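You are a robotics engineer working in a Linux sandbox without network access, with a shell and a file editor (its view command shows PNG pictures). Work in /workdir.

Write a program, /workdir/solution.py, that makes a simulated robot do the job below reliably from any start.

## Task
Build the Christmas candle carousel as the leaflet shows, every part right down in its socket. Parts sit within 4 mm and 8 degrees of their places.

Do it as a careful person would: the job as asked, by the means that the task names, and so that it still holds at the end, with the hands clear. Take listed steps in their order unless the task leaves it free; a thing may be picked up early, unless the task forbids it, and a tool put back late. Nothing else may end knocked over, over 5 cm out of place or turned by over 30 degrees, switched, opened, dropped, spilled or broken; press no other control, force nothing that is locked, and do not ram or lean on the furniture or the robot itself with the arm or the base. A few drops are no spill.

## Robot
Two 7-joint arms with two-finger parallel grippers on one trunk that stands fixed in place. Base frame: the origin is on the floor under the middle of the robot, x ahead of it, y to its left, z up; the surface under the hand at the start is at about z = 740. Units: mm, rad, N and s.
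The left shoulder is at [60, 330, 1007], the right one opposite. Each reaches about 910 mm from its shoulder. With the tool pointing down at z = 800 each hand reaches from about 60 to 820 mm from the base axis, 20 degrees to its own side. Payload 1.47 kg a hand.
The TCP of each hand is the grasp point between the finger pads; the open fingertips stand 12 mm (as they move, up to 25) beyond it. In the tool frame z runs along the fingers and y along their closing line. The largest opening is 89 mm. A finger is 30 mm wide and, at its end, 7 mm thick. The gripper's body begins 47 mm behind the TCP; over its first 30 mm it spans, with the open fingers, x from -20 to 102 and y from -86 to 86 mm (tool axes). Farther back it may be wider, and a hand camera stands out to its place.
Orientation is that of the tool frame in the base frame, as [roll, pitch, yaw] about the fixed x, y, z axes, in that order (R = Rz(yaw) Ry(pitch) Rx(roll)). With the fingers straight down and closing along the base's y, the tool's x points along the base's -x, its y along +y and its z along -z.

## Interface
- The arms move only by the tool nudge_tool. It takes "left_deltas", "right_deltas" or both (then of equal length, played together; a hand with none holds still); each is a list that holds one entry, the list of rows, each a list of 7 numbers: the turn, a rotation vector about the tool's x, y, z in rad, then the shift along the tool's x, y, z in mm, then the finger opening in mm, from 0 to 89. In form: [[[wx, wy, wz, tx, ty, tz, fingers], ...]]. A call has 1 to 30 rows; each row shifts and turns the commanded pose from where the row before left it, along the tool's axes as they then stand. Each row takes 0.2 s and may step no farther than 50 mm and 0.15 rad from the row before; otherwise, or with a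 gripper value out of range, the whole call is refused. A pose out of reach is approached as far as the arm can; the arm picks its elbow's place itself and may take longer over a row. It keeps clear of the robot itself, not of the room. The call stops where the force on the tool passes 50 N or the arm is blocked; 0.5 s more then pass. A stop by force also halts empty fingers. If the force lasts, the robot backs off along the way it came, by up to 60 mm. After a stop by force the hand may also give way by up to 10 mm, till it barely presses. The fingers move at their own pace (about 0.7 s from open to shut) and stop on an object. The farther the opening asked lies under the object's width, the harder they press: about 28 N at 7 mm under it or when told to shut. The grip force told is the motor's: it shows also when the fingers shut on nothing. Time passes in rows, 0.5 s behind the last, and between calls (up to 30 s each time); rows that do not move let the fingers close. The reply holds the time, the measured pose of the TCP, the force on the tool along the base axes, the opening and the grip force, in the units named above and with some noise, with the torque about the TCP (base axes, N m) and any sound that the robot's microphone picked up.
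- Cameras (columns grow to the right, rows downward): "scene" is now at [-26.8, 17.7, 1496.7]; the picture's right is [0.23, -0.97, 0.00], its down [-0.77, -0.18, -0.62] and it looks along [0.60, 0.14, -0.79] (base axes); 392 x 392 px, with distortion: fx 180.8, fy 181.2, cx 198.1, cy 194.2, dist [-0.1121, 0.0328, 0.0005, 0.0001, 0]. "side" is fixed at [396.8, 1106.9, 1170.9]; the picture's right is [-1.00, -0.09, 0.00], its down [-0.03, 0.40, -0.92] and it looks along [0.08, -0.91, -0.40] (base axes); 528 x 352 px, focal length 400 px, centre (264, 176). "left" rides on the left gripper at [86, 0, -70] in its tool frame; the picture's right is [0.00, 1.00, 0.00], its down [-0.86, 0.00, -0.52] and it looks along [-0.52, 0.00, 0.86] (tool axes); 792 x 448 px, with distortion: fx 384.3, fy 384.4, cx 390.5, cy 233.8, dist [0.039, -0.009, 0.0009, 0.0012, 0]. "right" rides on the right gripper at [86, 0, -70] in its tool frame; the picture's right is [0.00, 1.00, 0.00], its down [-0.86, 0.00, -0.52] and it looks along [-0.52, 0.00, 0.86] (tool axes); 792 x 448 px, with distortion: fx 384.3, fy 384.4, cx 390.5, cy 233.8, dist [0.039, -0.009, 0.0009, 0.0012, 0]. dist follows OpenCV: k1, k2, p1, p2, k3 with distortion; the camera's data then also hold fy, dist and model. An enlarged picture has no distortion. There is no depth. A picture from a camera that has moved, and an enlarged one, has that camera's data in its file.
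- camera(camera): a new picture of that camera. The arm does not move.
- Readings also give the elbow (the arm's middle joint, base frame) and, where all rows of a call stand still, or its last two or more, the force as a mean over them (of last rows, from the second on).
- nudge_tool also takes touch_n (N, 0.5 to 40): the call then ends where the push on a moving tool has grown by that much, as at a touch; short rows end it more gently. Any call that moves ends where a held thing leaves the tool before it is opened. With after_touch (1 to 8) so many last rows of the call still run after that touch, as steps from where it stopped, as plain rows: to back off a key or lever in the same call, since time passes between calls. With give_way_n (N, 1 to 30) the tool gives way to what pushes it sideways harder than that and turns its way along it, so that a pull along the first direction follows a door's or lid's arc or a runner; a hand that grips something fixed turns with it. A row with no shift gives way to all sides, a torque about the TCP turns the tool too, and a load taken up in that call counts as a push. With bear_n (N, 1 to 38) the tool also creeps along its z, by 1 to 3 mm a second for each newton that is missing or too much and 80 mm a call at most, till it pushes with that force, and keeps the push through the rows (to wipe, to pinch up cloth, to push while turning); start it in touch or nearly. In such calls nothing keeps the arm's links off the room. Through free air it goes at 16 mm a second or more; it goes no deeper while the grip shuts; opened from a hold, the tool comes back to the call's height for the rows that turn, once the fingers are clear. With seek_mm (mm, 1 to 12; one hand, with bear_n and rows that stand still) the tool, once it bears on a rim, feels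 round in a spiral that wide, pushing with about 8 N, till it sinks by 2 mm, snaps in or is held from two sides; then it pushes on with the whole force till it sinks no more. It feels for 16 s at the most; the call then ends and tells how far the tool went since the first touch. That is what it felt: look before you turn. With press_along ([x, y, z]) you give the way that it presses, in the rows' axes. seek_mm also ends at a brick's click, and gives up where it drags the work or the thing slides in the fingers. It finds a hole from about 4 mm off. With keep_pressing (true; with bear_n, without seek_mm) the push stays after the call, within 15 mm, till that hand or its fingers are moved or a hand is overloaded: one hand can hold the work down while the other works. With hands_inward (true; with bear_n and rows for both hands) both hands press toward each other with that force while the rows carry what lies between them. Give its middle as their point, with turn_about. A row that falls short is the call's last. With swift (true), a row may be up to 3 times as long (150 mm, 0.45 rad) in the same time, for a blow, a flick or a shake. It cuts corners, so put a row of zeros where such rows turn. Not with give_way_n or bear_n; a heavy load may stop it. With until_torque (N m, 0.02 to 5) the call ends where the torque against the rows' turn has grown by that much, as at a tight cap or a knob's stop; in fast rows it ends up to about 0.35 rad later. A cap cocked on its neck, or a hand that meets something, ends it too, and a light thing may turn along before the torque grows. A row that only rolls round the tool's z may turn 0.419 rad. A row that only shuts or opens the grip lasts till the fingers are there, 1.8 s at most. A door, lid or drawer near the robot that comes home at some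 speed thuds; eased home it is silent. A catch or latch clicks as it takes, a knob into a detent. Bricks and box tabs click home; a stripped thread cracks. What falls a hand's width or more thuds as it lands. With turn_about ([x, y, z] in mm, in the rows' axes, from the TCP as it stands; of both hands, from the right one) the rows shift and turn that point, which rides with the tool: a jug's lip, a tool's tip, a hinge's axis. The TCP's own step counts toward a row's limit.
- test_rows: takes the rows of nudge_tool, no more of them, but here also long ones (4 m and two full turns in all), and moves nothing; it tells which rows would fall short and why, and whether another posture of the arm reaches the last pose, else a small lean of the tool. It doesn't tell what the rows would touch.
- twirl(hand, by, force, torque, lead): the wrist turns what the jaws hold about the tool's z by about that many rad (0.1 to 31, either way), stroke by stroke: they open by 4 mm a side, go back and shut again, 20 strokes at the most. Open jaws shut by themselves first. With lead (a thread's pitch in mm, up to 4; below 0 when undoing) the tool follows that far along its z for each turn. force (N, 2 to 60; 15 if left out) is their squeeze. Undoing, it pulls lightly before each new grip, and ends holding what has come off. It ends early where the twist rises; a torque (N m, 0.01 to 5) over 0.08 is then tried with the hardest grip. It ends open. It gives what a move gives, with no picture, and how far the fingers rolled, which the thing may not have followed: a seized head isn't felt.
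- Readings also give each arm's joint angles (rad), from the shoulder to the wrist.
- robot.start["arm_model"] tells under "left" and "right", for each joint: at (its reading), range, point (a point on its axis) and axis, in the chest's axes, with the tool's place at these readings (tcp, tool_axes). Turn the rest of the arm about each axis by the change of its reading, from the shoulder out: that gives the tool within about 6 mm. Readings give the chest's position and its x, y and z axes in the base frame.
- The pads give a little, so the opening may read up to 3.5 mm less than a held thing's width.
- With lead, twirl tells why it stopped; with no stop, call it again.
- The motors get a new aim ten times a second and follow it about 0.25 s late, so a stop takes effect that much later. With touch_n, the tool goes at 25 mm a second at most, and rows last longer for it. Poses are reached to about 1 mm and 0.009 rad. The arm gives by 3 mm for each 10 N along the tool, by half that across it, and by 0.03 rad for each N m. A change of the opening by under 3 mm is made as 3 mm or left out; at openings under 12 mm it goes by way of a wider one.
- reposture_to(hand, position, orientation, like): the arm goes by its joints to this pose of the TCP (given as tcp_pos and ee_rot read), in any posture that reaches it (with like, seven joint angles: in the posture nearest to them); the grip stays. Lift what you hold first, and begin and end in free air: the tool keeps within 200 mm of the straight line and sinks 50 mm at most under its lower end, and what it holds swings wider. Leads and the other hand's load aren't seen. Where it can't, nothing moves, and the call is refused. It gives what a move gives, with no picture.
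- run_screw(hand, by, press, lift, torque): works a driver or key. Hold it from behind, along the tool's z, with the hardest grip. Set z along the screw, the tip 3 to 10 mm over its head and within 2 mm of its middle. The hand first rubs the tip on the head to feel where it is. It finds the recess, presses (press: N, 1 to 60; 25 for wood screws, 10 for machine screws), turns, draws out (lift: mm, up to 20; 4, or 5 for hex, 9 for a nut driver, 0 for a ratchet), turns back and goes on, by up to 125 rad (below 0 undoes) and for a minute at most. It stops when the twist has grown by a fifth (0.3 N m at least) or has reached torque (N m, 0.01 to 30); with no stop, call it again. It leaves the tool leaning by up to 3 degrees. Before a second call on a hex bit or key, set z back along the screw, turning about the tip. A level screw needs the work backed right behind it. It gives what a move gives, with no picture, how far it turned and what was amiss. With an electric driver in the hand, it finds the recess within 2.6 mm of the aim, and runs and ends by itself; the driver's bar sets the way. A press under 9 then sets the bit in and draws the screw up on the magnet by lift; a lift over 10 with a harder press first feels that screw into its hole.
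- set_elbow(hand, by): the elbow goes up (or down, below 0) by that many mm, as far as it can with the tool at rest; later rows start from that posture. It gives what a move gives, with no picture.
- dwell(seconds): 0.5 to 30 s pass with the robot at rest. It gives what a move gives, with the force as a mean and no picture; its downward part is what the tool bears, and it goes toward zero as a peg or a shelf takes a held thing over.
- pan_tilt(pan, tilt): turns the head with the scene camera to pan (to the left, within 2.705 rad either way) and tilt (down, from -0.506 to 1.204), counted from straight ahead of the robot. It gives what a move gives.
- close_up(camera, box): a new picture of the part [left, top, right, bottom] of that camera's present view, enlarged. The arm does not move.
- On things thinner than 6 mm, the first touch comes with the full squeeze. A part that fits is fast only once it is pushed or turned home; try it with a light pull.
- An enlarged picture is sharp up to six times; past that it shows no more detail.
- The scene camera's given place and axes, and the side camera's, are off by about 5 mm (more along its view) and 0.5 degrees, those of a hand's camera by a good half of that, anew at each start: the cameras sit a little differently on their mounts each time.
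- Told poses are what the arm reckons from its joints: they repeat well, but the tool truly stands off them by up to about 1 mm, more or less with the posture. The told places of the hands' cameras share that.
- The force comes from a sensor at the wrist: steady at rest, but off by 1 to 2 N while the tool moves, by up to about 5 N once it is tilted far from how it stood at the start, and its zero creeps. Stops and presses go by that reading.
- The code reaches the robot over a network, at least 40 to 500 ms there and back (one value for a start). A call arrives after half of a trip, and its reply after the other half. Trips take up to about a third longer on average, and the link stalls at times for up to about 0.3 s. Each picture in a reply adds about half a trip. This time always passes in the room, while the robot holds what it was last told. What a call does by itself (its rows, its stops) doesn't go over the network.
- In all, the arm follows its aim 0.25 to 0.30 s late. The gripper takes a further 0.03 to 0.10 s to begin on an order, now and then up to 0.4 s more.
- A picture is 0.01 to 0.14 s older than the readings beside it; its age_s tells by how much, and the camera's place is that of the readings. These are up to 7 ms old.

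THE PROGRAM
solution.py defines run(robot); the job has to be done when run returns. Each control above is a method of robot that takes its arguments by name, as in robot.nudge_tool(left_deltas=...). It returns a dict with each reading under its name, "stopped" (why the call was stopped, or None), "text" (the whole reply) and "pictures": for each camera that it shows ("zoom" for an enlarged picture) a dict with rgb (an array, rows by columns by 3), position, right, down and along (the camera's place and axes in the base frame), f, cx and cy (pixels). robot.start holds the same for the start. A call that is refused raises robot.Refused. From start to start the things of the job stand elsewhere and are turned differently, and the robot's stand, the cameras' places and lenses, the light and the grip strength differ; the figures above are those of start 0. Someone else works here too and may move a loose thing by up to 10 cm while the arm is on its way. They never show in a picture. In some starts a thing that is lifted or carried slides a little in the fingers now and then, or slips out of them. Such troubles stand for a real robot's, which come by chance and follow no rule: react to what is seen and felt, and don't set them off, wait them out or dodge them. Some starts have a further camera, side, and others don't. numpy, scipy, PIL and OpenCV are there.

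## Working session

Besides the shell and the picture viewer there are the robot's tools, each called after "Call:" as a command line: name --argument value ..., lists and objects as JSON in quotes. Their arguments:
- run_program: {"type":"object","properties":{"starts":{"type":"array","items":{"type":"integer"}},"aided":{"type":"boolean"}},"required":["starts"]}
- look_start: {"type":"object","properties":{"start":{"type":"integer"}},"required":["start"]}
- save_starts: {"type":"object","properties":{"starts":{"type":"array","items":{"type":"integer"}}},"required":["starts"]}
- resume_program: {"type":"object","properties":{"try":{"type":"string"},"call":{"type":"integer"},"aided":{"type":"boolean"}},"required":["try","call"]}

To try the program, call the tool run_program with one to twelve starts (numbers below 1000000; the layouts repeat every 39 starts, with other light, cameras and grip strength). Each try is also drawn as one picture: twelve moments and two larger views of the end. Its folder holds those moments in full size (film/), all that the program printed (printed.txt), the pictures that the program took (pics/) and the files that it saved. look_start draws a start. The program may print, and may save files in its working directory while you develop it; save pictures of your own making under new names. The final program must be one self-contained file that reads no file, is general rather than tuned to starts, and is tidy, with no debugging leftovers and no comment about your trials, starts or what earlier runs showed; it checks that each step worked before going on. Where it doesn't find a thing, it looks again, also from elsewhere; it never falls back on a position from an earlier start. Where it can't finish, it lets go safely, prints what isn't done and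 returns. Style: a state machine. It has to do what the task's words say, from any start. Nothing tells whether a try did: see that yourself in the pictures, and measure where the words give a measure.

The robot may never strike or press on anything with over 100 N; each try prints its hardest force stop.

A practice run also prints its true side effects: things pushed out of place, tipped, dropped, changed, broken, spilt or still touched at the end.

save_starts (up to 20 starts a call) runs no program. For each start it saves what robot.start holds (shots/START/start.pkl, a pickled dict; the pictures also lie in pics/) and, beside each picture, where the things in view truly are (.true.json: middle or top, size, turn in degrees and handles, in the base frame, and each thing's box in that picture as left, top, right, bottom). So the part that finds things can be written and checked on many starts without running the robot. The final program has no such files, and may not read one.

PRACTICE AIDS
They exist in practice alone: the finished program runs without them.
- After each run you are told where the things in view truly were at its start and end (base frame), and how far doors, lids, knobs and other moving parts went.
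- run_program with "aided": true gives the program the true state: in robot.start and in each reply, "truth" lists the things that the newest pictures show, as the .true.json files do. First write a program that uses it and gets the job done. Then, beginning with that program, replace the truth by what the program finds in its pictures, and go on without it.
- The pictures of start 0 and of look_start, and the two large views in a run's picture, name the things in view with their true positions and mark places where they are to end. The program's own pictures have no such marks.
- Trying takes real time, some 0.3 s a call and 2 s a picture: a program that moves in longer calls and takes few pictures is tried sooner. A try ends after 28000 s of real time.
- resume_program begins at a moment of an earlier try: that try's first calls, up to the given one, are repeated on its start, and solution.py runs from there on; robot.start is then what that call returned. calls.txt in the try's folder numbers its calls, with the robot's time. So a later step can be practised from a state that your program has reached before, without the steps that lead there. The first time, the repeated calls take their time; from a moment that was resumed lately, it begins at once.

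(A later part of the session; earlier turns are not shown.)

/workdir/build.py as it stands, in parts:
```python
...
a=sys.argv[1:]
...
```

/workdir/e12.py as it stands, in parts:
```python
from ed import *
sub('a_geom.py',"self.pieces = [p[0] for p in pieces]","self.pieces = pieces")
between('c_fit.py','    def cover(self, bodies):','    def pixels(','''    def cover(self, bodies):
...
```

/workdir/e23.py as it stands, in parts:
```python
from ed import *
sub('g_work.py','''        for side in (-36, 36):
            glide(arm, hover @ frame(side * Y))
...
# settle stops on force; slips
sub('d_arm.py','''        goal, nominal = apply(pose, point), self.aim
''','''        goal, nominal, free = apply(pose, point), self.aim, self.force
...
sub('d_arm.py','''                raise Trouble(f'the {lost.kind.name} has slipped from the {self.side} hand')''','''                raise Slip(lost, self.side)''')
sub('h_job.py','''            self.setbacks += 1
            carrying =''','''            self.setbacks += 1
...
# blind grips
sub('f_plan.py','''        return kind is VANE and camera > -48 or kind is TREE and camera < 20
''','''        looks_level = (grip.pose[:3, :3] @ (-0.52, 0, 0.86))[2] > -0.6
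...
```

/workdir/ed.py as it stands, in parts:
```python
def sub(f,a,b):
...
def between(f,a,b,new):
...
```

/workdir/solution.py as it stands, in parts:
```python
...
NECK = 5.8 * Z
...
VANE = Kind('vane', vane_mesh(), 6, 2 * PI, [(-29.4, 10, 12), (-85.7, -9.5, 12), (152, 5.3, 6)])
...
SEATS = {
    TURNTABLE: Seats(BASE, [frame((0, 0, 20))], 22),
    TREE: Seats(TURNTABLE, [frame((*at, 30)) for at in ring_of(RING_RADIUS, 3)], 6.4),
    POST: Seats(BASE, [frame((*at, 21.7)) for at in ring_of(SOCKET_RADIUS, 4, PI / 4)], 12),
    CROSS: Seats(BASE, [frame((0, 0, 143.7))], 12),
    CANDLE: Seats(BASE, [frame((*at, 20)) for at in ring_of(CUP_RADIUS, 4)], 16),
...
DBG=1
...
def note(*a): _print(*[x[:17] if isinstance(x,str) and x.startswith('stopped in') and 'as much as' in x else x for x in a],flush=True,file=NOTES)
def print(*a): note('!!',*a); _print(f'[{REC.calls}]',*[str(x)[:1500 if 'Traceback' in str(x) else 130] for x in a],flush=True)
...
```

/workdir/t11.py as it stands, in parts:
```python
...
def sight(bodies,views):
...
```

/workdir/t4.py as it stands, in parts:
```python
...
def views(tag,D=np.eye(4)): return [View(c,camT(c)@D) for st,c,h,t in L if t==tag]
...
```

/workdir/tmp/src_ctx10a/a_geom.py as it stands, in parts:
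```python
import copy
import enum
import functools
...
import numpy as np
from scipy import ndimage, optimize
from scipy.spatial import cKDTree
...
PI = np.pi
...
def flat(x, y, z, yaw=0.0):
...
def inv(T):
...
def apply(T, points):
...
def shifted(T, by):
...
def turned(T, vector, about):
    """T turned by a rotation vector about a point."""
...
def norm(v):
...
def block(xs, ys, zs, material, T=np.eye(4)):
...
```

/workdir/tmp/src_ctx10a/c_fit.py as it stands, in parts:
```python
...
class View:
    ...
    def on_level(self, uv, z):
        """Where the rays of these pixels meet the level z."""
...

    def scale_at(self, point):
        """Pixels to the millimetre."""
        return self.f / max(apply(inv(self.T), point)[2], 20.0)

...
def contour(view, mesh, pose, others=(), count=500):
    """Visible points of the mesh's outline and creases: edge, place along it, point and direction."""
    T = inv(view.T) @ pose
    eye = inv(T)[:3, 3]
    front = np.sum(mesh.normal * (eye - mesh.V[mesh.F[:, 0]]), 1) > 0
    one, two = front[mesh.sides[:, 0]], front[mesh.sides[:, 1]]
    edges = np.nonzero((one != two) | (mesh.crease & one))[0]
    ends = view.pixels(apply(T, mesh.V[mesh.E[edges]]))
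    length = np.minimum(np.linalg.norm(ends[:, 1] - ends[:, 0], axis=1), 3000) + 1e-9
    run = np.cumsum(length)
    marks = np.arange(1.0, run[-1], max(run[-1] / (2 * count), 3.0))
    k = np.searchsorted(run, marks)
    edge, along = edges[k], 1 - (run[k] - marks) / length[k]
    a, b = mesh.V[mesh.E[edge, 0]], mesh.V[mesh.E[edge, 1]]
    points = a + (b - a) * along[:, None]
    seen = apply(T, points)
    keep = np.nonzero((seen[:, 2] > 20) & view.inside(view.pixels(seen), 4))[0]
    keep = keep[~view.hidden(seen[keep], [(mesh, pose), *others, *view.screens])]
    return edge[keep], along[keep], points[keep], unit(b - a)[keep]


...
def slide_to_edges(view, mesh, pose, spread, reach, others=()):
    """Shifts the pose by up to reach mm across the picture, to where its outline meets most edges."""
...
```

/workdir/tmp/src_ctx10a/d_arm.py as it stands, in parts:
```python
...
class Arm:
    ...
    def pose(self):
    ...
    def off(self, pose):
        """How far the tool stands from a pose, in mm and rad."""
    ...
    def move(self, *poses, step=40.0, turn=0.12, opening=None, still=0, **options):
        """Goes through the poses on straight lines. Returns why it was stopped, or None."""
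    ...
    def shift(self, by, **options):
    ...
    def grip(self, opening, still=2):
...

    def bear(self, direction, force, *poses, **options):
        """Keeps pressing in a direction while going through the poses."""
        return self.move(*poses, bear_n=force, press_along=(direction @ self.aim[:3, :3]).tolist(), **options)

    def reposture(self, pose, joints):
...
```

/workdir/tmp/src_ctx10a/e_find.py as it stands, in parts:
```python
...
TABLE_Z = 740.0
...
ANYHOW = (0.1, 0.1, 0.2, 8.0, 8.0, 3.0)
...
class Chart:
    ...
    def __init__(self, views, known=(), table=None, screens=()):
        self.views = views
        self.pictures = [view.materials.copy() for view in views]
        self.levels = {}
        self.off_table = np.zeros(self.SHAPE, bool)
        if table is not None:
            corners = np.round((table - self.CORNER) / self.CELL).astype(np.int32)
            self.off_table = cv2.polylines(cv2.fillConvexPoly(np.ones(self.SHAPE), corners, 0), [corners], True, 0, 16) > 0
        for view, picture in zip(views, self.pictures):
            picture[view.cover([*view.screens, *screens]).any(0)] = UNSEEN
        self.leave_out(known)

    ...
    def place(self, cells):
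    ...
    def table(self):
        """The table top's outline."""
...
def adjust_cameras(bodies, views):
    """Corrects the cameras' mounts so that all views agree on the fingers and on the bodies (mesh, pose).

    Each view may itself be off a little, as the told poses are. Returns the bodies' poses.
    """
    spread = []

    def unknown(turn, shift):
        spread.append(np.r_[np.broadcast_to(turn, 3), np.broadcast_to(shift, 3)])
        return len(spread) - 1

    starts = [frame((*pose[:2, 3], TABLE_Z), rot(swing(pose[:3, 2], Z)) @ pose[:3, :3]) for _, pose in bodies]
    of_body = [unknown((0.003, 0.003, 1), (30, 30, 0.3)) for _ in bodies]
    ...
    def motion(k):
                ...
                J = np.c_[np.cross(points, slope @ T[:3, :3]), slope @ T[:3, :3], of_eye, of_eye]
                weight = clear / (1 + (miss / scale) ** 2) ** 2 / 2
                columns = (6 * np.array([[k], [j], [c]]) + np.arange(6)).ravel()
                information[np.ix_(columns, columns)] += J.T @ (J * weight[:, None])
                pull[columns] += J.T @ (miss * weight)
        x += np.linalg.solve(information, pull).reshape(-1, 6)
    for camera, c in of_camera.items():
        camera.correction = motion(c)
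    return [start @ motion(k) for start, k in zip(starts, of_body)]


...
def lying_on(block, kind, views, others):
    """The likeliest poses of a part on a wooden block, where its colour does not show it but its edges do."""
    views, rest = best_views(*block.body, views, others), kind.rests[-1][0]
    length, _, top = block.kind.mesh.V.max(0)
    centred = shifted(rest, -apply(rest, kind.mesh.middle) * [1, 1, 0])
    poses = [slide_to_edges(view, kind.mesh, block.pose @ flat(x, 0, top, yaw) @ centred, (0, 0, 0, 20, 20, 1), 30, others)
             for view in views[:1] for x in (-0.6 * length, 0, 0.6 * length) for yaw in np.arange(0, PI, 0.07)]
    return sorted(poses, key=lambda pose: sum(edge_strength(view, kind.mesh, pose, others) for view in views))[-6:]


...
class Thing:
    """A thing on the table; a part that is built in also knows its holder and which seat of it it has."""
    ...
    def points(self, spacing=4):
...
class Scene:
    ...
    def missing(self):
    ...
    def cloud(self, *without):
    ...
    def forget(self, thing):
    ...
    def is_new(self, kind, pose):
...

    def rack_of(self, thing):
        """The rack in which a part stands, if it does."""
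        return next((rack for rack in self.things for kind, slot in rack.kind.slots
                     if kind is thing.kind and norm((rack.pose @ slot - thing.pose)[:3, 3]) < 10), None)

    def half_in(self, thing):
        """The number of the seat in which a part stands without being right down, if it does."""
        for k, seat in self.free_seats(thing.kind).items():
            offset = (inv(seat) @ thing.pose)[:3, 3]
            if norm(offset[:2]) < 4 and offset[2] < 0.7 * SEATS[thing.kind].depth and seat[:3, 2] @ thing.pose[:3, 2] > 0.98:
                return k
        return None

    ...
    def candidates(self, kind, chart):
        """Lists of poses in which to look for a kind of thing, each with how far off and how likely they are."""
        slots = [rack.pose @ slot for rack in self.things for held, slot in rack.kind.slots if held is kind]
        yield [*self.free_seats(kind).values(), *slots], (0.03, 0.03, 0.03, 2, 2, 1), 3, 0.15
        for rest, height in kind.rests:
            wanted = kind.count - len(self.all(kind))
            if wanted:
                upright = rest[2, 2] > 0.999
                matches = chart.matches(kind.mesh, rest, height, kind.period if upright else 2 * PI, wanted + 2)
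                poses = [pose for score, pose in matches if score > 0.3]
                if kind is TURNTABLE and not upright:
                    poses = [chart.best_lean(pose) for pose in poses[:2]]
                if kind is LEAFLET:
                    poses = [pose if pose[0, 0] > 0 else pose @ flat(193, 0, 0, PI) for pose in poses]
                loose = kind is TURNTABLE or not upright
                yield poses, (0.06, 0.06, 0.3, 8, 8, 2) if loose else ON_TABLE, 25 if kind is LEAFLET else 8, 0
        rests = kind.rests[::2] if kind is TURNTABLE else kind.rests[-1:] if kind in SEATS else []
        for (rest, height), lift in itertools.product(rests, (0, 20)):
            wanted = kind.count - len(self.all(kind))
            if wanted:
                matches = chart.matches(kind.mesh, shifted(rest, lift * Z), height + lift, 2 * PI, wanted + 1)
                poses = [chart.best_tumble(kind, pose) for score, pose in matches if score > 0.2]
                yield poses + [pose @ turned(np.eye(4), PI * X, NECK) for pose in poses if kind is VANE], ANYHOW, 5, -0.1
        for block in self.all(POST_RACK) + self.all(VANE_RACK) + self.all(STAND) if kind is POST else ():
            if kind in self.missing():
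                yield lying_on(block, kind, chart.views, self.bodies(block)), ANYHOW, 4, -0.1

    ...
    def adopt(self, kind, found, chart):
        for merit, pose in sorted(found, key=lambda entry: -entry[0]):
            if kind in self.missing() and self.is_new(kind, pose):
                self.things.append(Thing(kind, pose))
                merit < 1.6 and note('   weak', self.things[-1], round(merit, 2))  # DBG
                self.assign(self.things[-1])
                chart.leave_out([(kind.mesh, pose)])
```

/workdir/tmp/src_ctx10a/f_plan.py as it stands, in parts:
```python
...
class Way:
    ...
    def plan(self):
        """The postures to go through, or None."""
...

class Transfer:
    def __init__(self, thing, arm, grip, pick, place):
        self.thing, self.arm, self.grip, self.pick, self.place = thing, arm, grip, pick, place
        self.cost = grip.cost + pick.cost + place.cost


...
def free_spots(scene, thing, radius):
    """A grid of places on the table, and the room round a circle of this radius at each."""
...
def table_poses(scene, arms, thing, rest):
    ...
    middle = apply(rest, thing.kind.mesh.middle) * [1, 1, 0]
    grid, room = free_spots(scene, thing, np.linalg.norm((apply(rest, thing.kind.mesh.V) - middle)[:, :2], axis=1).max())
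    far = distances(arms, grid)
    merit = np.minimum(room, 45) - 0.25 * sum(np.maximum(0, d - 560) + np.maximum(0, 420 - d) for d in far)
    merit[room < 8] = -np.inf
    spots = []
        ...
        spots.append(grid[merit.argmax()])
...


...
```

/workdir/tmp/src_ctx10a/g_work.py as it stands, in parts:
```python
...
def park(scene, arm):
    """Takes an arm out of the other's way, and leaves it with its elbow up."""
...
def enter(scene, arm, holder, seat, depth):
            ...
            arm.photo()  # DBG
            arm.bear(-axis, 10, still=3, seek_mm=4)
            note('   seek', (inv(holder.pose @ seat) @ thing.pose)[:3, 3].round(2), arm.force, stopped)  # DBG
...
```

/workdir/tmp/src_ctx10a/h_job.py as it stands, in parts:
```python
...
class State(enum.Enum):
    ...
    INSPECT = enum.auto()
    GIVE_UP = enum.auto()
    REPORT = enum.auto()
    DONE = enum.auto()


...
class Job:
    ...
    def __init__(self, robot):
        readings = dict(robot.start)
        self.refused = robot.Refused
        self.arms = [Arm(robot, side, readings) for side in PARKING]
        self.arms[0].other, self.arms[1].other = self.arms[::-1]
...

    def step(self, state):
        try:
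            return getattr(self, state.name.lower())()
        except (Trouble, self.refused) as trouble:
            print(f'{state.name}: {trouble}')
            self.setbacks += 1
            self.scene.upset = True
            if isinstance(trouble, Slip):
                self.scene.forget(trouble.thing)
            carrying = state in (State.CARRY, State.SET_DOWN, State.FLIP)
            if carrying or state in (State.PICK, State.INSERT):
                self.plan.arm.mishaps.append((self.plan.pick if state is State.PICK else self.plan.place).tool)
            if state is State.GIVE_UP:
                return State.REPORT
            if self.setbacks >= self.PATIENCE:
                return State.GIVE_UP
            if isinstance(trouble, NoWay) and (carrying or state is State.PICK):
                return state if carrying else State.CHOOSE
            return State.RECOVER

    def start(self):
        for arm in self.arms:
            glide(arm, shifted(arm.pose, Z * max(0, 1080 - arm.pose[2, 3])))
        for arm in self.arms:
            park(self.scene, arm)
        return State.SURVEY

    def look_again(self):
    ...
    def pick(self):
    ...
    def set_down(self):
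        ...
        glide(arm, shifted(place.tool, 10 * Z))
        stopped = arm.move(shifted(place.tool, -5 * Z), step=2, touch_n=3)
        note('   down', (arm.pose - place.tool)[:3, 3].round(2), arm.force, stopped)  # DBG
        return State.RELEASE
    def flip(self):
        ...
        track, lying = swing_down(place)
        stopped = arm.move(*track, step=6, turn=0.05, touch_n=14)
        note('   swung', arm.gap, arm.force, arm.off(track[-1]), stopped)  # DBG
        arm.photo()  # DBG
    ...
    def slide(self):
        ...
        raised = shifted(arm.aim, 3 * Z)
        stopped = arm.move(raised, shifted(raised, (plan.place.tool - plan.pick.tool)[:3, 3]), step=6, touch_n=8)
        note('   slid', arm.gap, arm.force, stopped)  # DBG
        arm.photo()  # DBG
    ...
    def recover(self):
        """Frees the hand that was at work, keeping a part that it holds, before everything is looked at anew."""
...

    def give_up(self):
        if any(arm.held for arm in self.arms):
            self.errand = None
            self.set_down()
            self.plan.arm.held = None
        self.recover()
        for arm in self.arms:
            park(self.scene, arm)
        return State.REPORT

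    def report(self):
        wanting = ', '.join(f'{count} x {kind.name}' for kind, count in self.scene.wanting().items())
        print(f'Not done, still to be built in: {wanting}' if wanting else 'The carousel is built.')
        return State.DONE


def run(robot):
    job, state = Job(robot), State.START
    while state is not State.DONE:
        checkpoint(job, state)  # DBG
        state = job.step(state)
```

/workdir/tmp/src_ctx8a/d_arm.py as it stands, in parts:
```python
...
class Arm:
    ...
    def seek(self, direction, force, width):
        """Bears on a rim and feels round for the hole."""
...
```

View /workdir/runs/039_start60/film.png

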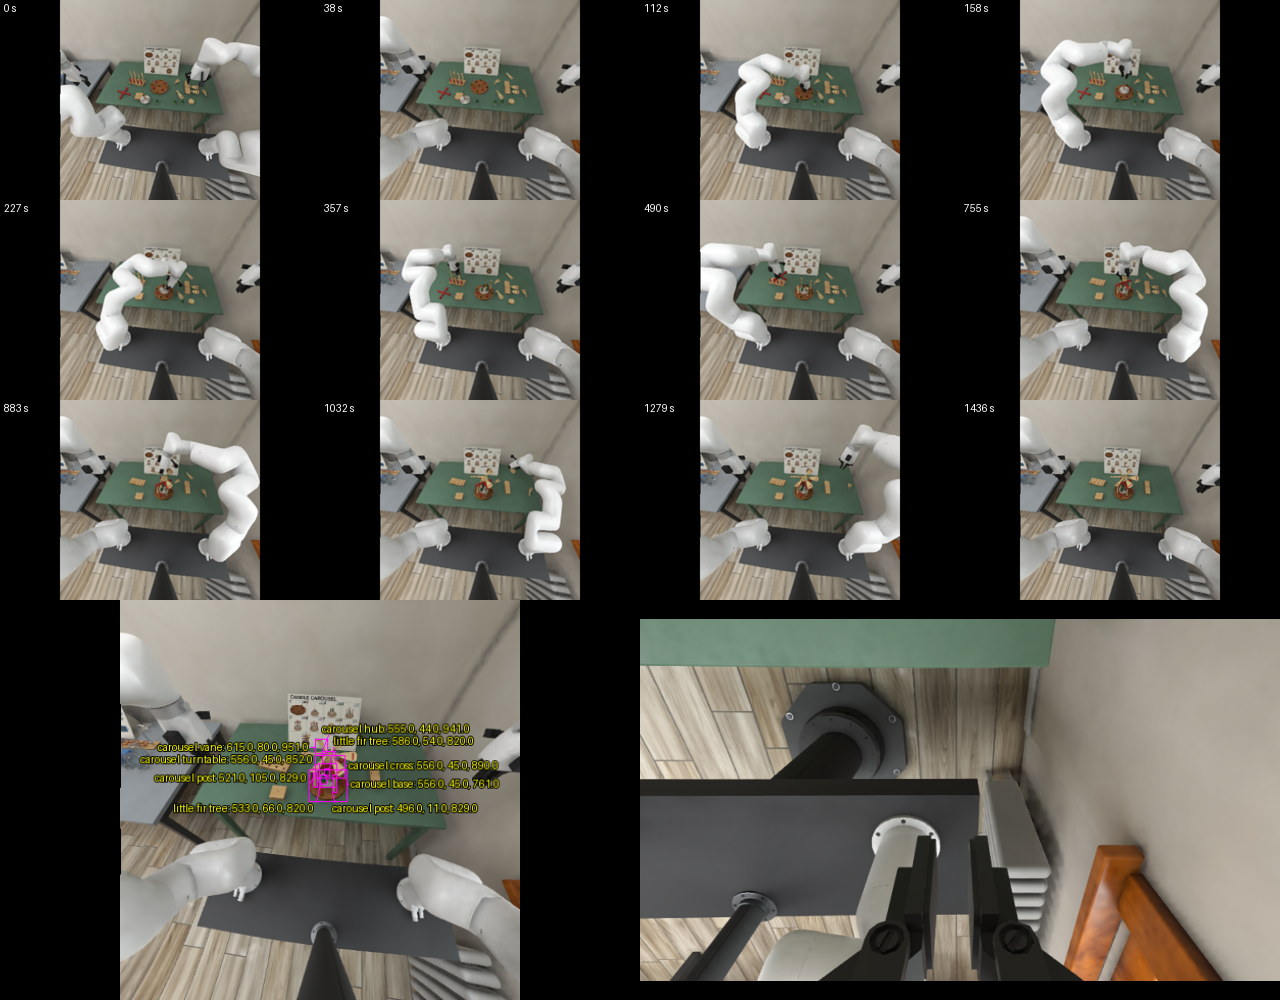

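```bash
cd /workdir && python build.py final && python - <<'E'
import ast,re,collections
s=open('solution.py').read()
for i,l in enumerate(s.splitlines(),1):
    if len(l)>120: print(i,len(l),l.strip()[:90])
t=ast.parse(s)
names=collections.Counter(re.findall(r'[A-Za-z_]\w*',s))
for n in ast.walk(t):
    if isinstance(n,(ast.FunctionDef,ast.ClassDef)) and names[n.name]<2: print('unused',n.name)
    if isinstance(n,ast.FunctionDef):
        st={x.id for x in ast.walk(n) if isinstance(x,ast.Name) and isinstance(x.ctx,ast.Store)}|{a.arg for a in n.args.args}
        ld={x.id for x in ast.walk(n) if isinstance(x,ast.Name) and isinstance(x.ctx,ast.Load)}
        u=st-ld-{'_','self'}
        if u: print('unused local',n.name,u)
print([k for k,v in names.items() if v==1 and k.isupper()], names['optimize'], names['copy'])
at=collections.Counter(n.attr for n in ast.walk(t) if isinstance(n,ast.Attribute) and isinstance(n.ctx,ast.Load))
print('attrs never read',{n.attr for n in ast.walk(t) if isinstance(n,ast.Attribute) and isinstance(n.ctx,ast.Store) and not at[n.attr]})
E
grep -n "contour(" src/*.py t5*.py ov.py zv.py | cut -c1-140; grep -n "on_level" *.py src/*.py | cut -c1-80 | head; grep -n "weak" runs/038_start64/notes.txt | cut -c1-200
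```

```text
2456 lines
839 123 self.off_table = cv2.polylines(cv2.fillConvexPoly(np.ones(self.SHAPE), corners, 0), [corne
1063 123 poses = [slide_to_edges(view, kind.mesh, block.pose @ flat(x, 0, top, yaw) @ centred, (0, 
1228 125 if norm(offset[:2]) < 4 and offset[2] < 0.7 * SEATS[thing.kind].depth and seat[:3, 2] @ th
1287 121 yield poses + [pose @ turned(np.eye(4), PI * X, NECK) for pose in poses if kind is VANE], 
1681 121 grid, room = free_spots(scene, thing, np.linalg.norm((apply(rest, thing.kind.mesh.V) - mid
unused on_level
unused __str__
unused local adopt {'merit'}
unused survey
unused choose
unused insert
unused local set_down {'stopped'}
unused local flip {'stopped'}
unused slide
unused local slide {'stopped'}
unused release
unused inspect
unused give_up
unused report
['TCP', 'INTER_NEAREST', 'WARP_INVERSE_MAP', 'MORPH_OPEN', 'RETR_EXTERNAL', 'CHAIN_APPROX_SIMPLE'] 1 6
attrs never read set()
src/c_fit.py:123:def contour(view, mesh, pose, others=(), count=500):
src/c_fit.py:199:            _, _, points, directions = contour(view, mesh, pose, others)
src/c_fit.py:230:    _, _, points, directions = contour(view, mesh, pose, others, count=200)
src/e_find.py:217:    _, _, points, directions = contour(view, mesh, pose, others, count=200)
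solution.py:414:    def on_level(self, uv, z):
t14.py:4:Rr=V[6].on_level((263,261),742); Rb=V[6].on_level((309,97),742); Ll=V[2
t4.py:30:def pick(v,uv,z): return v.on_level(np.array(uv,float),z)
t6.py:3:    p=v.on_level(np.stack(np.meshgrid(np.arange(0,v.size[0],8),np.arange
src/c_fit.py:79:    def on_level(self, uv, z):
```

```bash
cd /workdir && cat > e25.py <<'E'
from ed import sub,between
sub('a_geom.py','import copy\n','''"""Builds the Christmas candle carousel with two arms, by their hand cameras and wrist forces.

The hands look the table over and fit a model of each part to the pictures. In the leaflet's order (turntable, trees,
posts, cross, candles, hub, vanes) each part is then picked up, measured in the fingers, lined up over its seat, pressed
down and checked by sight. A step that fails leads to a fresh look at the table. Job, at the end, is the state machine.

Poses are 4 x 4 matrices in the base frame; units are mm, rad and N.
"""
import copy
''')
sub('a_geom.py','from scipy import ndimage, optimize','from scipy import ndimage')
between('c_fit.py','    def on_level(','    def scale_at(','')
sub('c_fit.py',"Visible points of the mesh's outline and creases: edge, place along it, point and direction.","Visible points of the mesh's outline and creases, and the direction of each one's edge.")
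sub('c_fit.py','return edge[keep], along[keep], points[keep]','return points[keep]')
sub('c_fit.py','_, _, points, directions = contour(view, mesh, pose, others)','points, directions = contour(view, mesh, pose, others)')
sub('c_fit.py','_, _, points, directions = contour(view, mesh, pose, others, count=200)','points, directions = contour(view, mesh, pose, others, count=200)')
sub('e_find.py','_, _, points, directions = contour','points, directions = contour')
sub('e_find.py','''            self.off_table = cv2.polylines(cv2.fillConvexPoly(np.ones(self.SHAPE), corners, 0), [corners], True, 0, 16) > 0
''','''            outside = cv2.fillConvexPoly(np.ones(self.SHAPE), corners, 0)
            self.off_table = cv2.polylines(outside, [corners], True, 0, 16) > 0
''')
between('e_find.py','    poses = [slide_to_edges(view, kind.mesh, block.pose','    return sorted(poses, key=lambda pose: sum(edge','''    starts = [block.pose @ flat(x * length, 0, top, yaw) @ centred
              for x in (-0.6, 0, 0.6) for yaw in np.arange(0, PI, 0.07)]
    poses = [slide_to_edges(view, kind.mesh, start, (0, 0, 0, 20, 20, 1), 30, others)
             for view in views[:1] for start in starts]
''')
sub('e_find.py','''            offset = (inv(seat) @ thing.pose)[:3, 3]
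            if norm(offset[:2]) < 4 and offset[2] < 0.7 * SEATS[thing.kind].depth and seat[:3, 2] @ thing.pose[:3, 2] > 0.98:
''','''            error = inv(seat) @ thing.pose
            if norm(error[:2, 3]) < 4 and error[2, 3] < 0.7 * SEATS[thing.kind].depth and error[2, 2] > 0.98:
''')
sub('e_find.py','''                yield poses + [pose @ turned(np.eye(4), PI * X, NECK) for pose in poses if kind is VANE], ANYHOW, 5, -0.1
''','''                poses += [pose @ turned(np.eye(4), PI * X, NECK) for pose in poses if kind is VANE]
                yield poses, ANYHOW, 5, -0.1
''')
sub('e_find.py','''        for merit, pose in sorted(found, key=lambda entry: -entry[0]):
            if kind in self.missing() and self.is_new(kind, pose):
                self.things.append(Thing(kind, pose))
                merit < 1.6 and note('   weak', self.things[-1], round(merit, 2))  # DBG
''','''        for _, pose in sorted(found, key=lambda entry: -entry[0]):
            if kind in self.missing() and self.is_new(kind, pose) and self.is_borne(kind, pose):
                self.things.append(Thing(kind, pose))
                _ < 1.6 and note('   weak', self.things[-1], round(_, 2))  # DBG
''')
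sub('e_find.py','''    def rack_of(self, thing):''','''    def is_borne(self, kind, pose):
        """Whether a thing could rest so: as low as it does on the table, or else against another thing."""
        highest = max(apply(rest, kind.mesh.middle)[2] for rest, _ in kind.rests)
        if apply(pose, kind.mesh.middle)[2] < TABLE_Z + highest + 10 or kind not in SEATS:
            return True
        return cKDTree(self.cloud()).query(Thing(kind, pose).points())[0].min() < 12

    def rack_of(self, thing):''')
sub('e_find.py','''    Each view may itself be off a little, as the told poses are. Returns the bodies' poses.
''','''    Each view may itself be off a little, as the told poses are.
''')
sub('e_find.py','''    return [start @ motion(k) for start, k in zip(starts, of_body)]
''','')
sub('f_plan.py','''    grid, room = free_spots(scene, thing, np.linalg.norm((apply(rest, thing.kind.mesh.V) - middle)[:, :2], axis=1).max())
''','''    radius = np.linalg.norm((apply(rest, thing.kind.mesh.V) - middle)[:, :2], axis=1).max()
    grid, room = free_spots(scene, thing, radius)
''')
sub('f_plan.py','''class Transfer:
''','''class Transfer:
    """A thing's move by one hand: the grip, and the stances at which it is picked up and put."""

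''')
sub('d_arm.py','''    def bear(self, direction, force, *poses, **options):
        """Keeps pressing in a direction while going through the poses."""
        return self.move(*poses, bear_n=force, press_along=(direction @ self.aim[:3, :3]).tolist(), **options)
''','''    def seek(self, direction):
        """Presses in a direction and feels round for a hole."""
        return self.move(still=3, bear_n=10, seek_mm=4, press_along=(direction @ self.aim[:3, :3]).tolist())
''')
sub('g_work.py','arm.bear(-axis, 10, still=3, seek_mm=4)','arm.seek(-axis)')
sub('h_job.py','''        stopped = arm.move(shifted(place.tool, -5 * Z), step=2, touch_n=3)
        note('   down', (arm.pose - place.tool)[:3, 3].round(2), arm.force, stopped)  # DBG''','''        arm.move(shifted(place.tool, -5 * Z), step=2, touch_n=3)
        note('   down', (arm.pose - place.tool)[:3, 3].round(2), arm.force, arm.readings['stopped'])  # DBG''')
sub('h_job.py','''        stopped = arm.move(*track, step=6, turn=0.05, touch_n=14)
        note('   swung', arm.gap, arm.force, arm.off(track[-1]), stopped)  # DBG''','''        arm.move(*track, step=6, turn=0.05, touch_n=14)
        note('   swung', arm.gap, arm.force, arm.off(track[-1]), arm.readings['stopped'])  # DBG''')
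sub('h_job.py','''        stopped = arm.move(raised, shifted(raised, (plan.place.tool - plan.pick.tool)[:3, 3]), step=6, touch_n=8)
        note('   slid', arm.gap, arm.force, stopped)  # DBG''','''        arm.move(raised, shifted(raised, (plan.place.tool - plan.pick.tool)[:3, 3]), step=6, touch_n=8)
        note('   slid', arm.gap, arm.force, arm.readings['stopped'])  # DBG''')
sub('h_job.py','''    GIVE_UP = enum.auto()
''','''    GIVE_UP = enum.auto()
    LET_GO = enum.auto()
''')
between('h_job.py','    def step(self, state):','    def start(self):','''    def step(self, state):
        try:
            return getattr(self, state.name.lower())()
        except Exception as trouble:
            isinstance(trouble, (Trouble, self.arms[0].robot.Refused)) or print(traceback.format_exc())  # DBG
            print(f'{state.name}: {trouble}')
            return self.after(trouble, state)

    def after(self, trouble, state):
        """The state that follows a step that has failed."""
        self.setbacks += 1
        self.scene.upset = True
        if isinstance(trouble, Slip):
            self.scene.forget(trouble.thing)
        carrying = state in (State.CARRY, State.SET_DOWN, State.FLIP)
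        if carrying or state in (State.PICK, State.INSERT):
            self.plan.arm.mishaps.append((self.plan.pick if state is State.PICK else self.plan.place).tool)
        ending = {State.GIVE_UP: State.LET_GO, State.LET_GO: State.REPORT, State.REPORT: State.DONE}
        if state in ending:
            return ending[state]
        if self.setbacks >= self.PATIENCE:
            return State.GIVE_UP
        if isinstance(trouble, NoWay) and (carrying or state is State.PICK):
            return state if carrying else State.CHOOSE
        return State.RECOVER

''')
sub('h_job.py','''        self.refused = robot.Refused
''','')
between('h_job.py','    def give_up(self):','    def report(self):','''    def give_up(self):
        """Takes a part that is still held to a free place on the table."""
        if any(arm.held for arm in self.arms):
            self.errand = None
            self.set_down()
        return State.LET_GO

    def let_go(self):
        """Lowers a held part until it touches, opens the fingers and takes both hands away."""
        for arm in self.arms:
            if arm.held:
                thing, arm.held, arm.aim = arm.held, None, arm.pose
                arm.shift(Z * min(0, TABLE_Z - thing.points()[:, 2].min()), step=5, touch_n=3)
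                arm.grip(self.plan.grip.opening)
        self.recover()
        for arm in self.arms:
            park(self.scene, arm)
        return State.REPORT

''')
E
python e25.py && python build.py final && python - <<'E'
s=open('/workdir/solution.py').read()
for i,l in enumerate(s.splitlines(),1):
    if len(l)>120: print(i,len(l),l.strip()[:90])
E
cat t55.py; cat rp.py; grep -n "adjust_cameras" *.py | grep -v solution | cut -c1-100
```

```text
2485 lines
from rp import *
import dev,time
run,a,b,kn=sys.argv[1],int(sys.argv[2]),int(sys.argv[3]),sys.argv[4]
R=Run(*run.split('+')); job=R.job(a,'SURVEY'); sc=job.scene; kind=KN[kn]
for t in sc.all(kind):
    if t.middle[2]>850 and not t.holder: sc.forget(t)
vs=[R.view(c,job) for c in R.shots(a+1,b)]; t0=time.time()
sc.review(vs); print('missing',[k.name for k in sc.missing()]); dev.DBG=2; sc.search(vs); print(round(time.time()-t0),'s')
for t in sc.all(kind):
    f,al=sc.relocate(t,vs,3); print(t,t.pose[:3,2].round(2),round(f.share,2),round(al,2))
"""offline access to logged runs"""
from dev import *
import io,zlib
class Refused(Exception): pass
import __main__; __main__.Refused=Refused
KN={k.name:k for k in Scene.KINDS}
class Run:
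    def __init__(s,*names):
        s.log={}; s.points=[]
        for n in names:
            first,log,pts,start=pickle.load(open(f'/workdir/runs/{n}/log.pkl','rb'))
            if first==0: s.start=start
            s.log={k:v for k,v in s.log.items() if k<=first}; s.log.update(enumerate(log,first+1)); s.points=[p for p in s.points if p[0]<first]+pts
    def job(s,call,name='',robot=None):
        p=[p for p in s.points if p[0]<=call and p[1].startswith(name)][-1]
        class U(pickle.Unpickler):
            def persistent_load(_,p): return {'kind':lambda:KN[p[1]],'robot':lambda:robot,'state':lambda:State[p[1]],'class':lambda:globals()[p[1]],'blank':lambda:np.zeros(p[1],np.uint8)}[p[0]]()
        j=U(io.BytesIO(zlib.decompress(p[2]))).load(); j.at=p[:2]; j.__dict__.setdefault('begun',True); j.scene.__dict__.setdefault('upset',False); [(a.__dict__.setdefault('mishaps',[]),a.__dict__.setdefault('parking',frame(PARKING[a.side],tool_axes(0)))) for a in j.arms]; return j
    def reply(s,c):
        r=dict(s.log[c][2]); r['pictures']={k:{**p,'rgb':cv2.imdecode(p['rgb'],1)} for k,p in r['pictures'].items()}; return r
    def shots(s,a=0,b=1e9): return [c for c in s.log if s.log[c][0]=='close_up' and a<=c<=b]
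    def view(s,c,job=None):
        job=job or s.job(max(c,s.points[min(2,len(s.points)-1)][0])); side=s.log[c][1]['camera']; p=s.reply(c)['pictures']['zoom']
        k=c
        while isinstance(s.log[k][2],str) or side+'_tcp_pos' not in s.log[k][2]: k-=1
        r=s.log[k][2]; v=View(p,job.arms[side=='right'].camera,toolT(r,side),r[side+'_finger_gap']); v.side=side; v.call=c; return v
    def replay(s,call,name='',steps=1):
        run=s
        class Rb:
            Refused=KeyError; start=run.start if hasattr(run,'start') else None
            def __getattr__(r,n):
                def f(**kw):
                    r.c+=1
                    if r.c not in run.log or run.log[r.c][0]!=n: raise SystemExit(f'diverged at {r.c}: {n}')
                    return run.reply(r.c)
                return f
        rb=Rb(); j=s.job(call,name,rb); rb.c=j.at[0]; st=State[j.at[1]]
        try:
            for _ in range(steps): print(rb.c,st.name); st=j.step(st)
        except SystemExit as e: print(e)
        return j,st
def up(im): return cv2.rotate(im,cv2.ROTATE_180)
if __name__=='__main__':
    R=Run(*sys.argv[1].split(',')); ims=[]
    for c in map(int,sys.argv[4:]):
        im=up(R.view(c).rgb[...,::-1]); cv2.putText(im,str(c),(5,18),0,0.55,(0,255,255),2); ims.append(im)
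    show(ims,int(sys.argv[2]),float(sys.argv[3]))
t12.py:7:    P=adjust_cameras(B,V); tr={o['name'][9:]:np.array(o['centre']) for o in truth(s)}
t19.py:19:adjust_cameras(B,V+C); c=cam.correction; print(c[:3,3],rotvec(c[:3,:3])*1000)
t24.py:14:    adjust_cameras(lm,views); print(var,[np.r_[a.camera.correction[:3,3],rotvec(a.camera.c
t9.py:13:    P=adjust_cameras([B['base'],B['cross']],V); print(time.time()-t,P[0][:3,3],P[1][:3,3])
```

```bash
cd /workdir && python t55.py 033_start97 187 216 post 2>&1 | tail -8 && python build.py dev
```

```text
    post [779.  288.  766.1] 0.81 0.98 322
    post [771.6 298.5 764.2] 0.64 0.97 321
    post [773.9 299.7 765.3] 0.92 0.99 321
22 s
post at [799, 265, 812] [-0.  0.  1.] 0.91 1.0
post at [784, 308, 812] [0. 0. 1.] 0.87 1.0
post at [752, 396, 814] [-0.  0.  1.] 0.88 1.0
post at [747, 361, 766] [-0.4   0.92  0.01] 0.93 0.99
2582 lines
```

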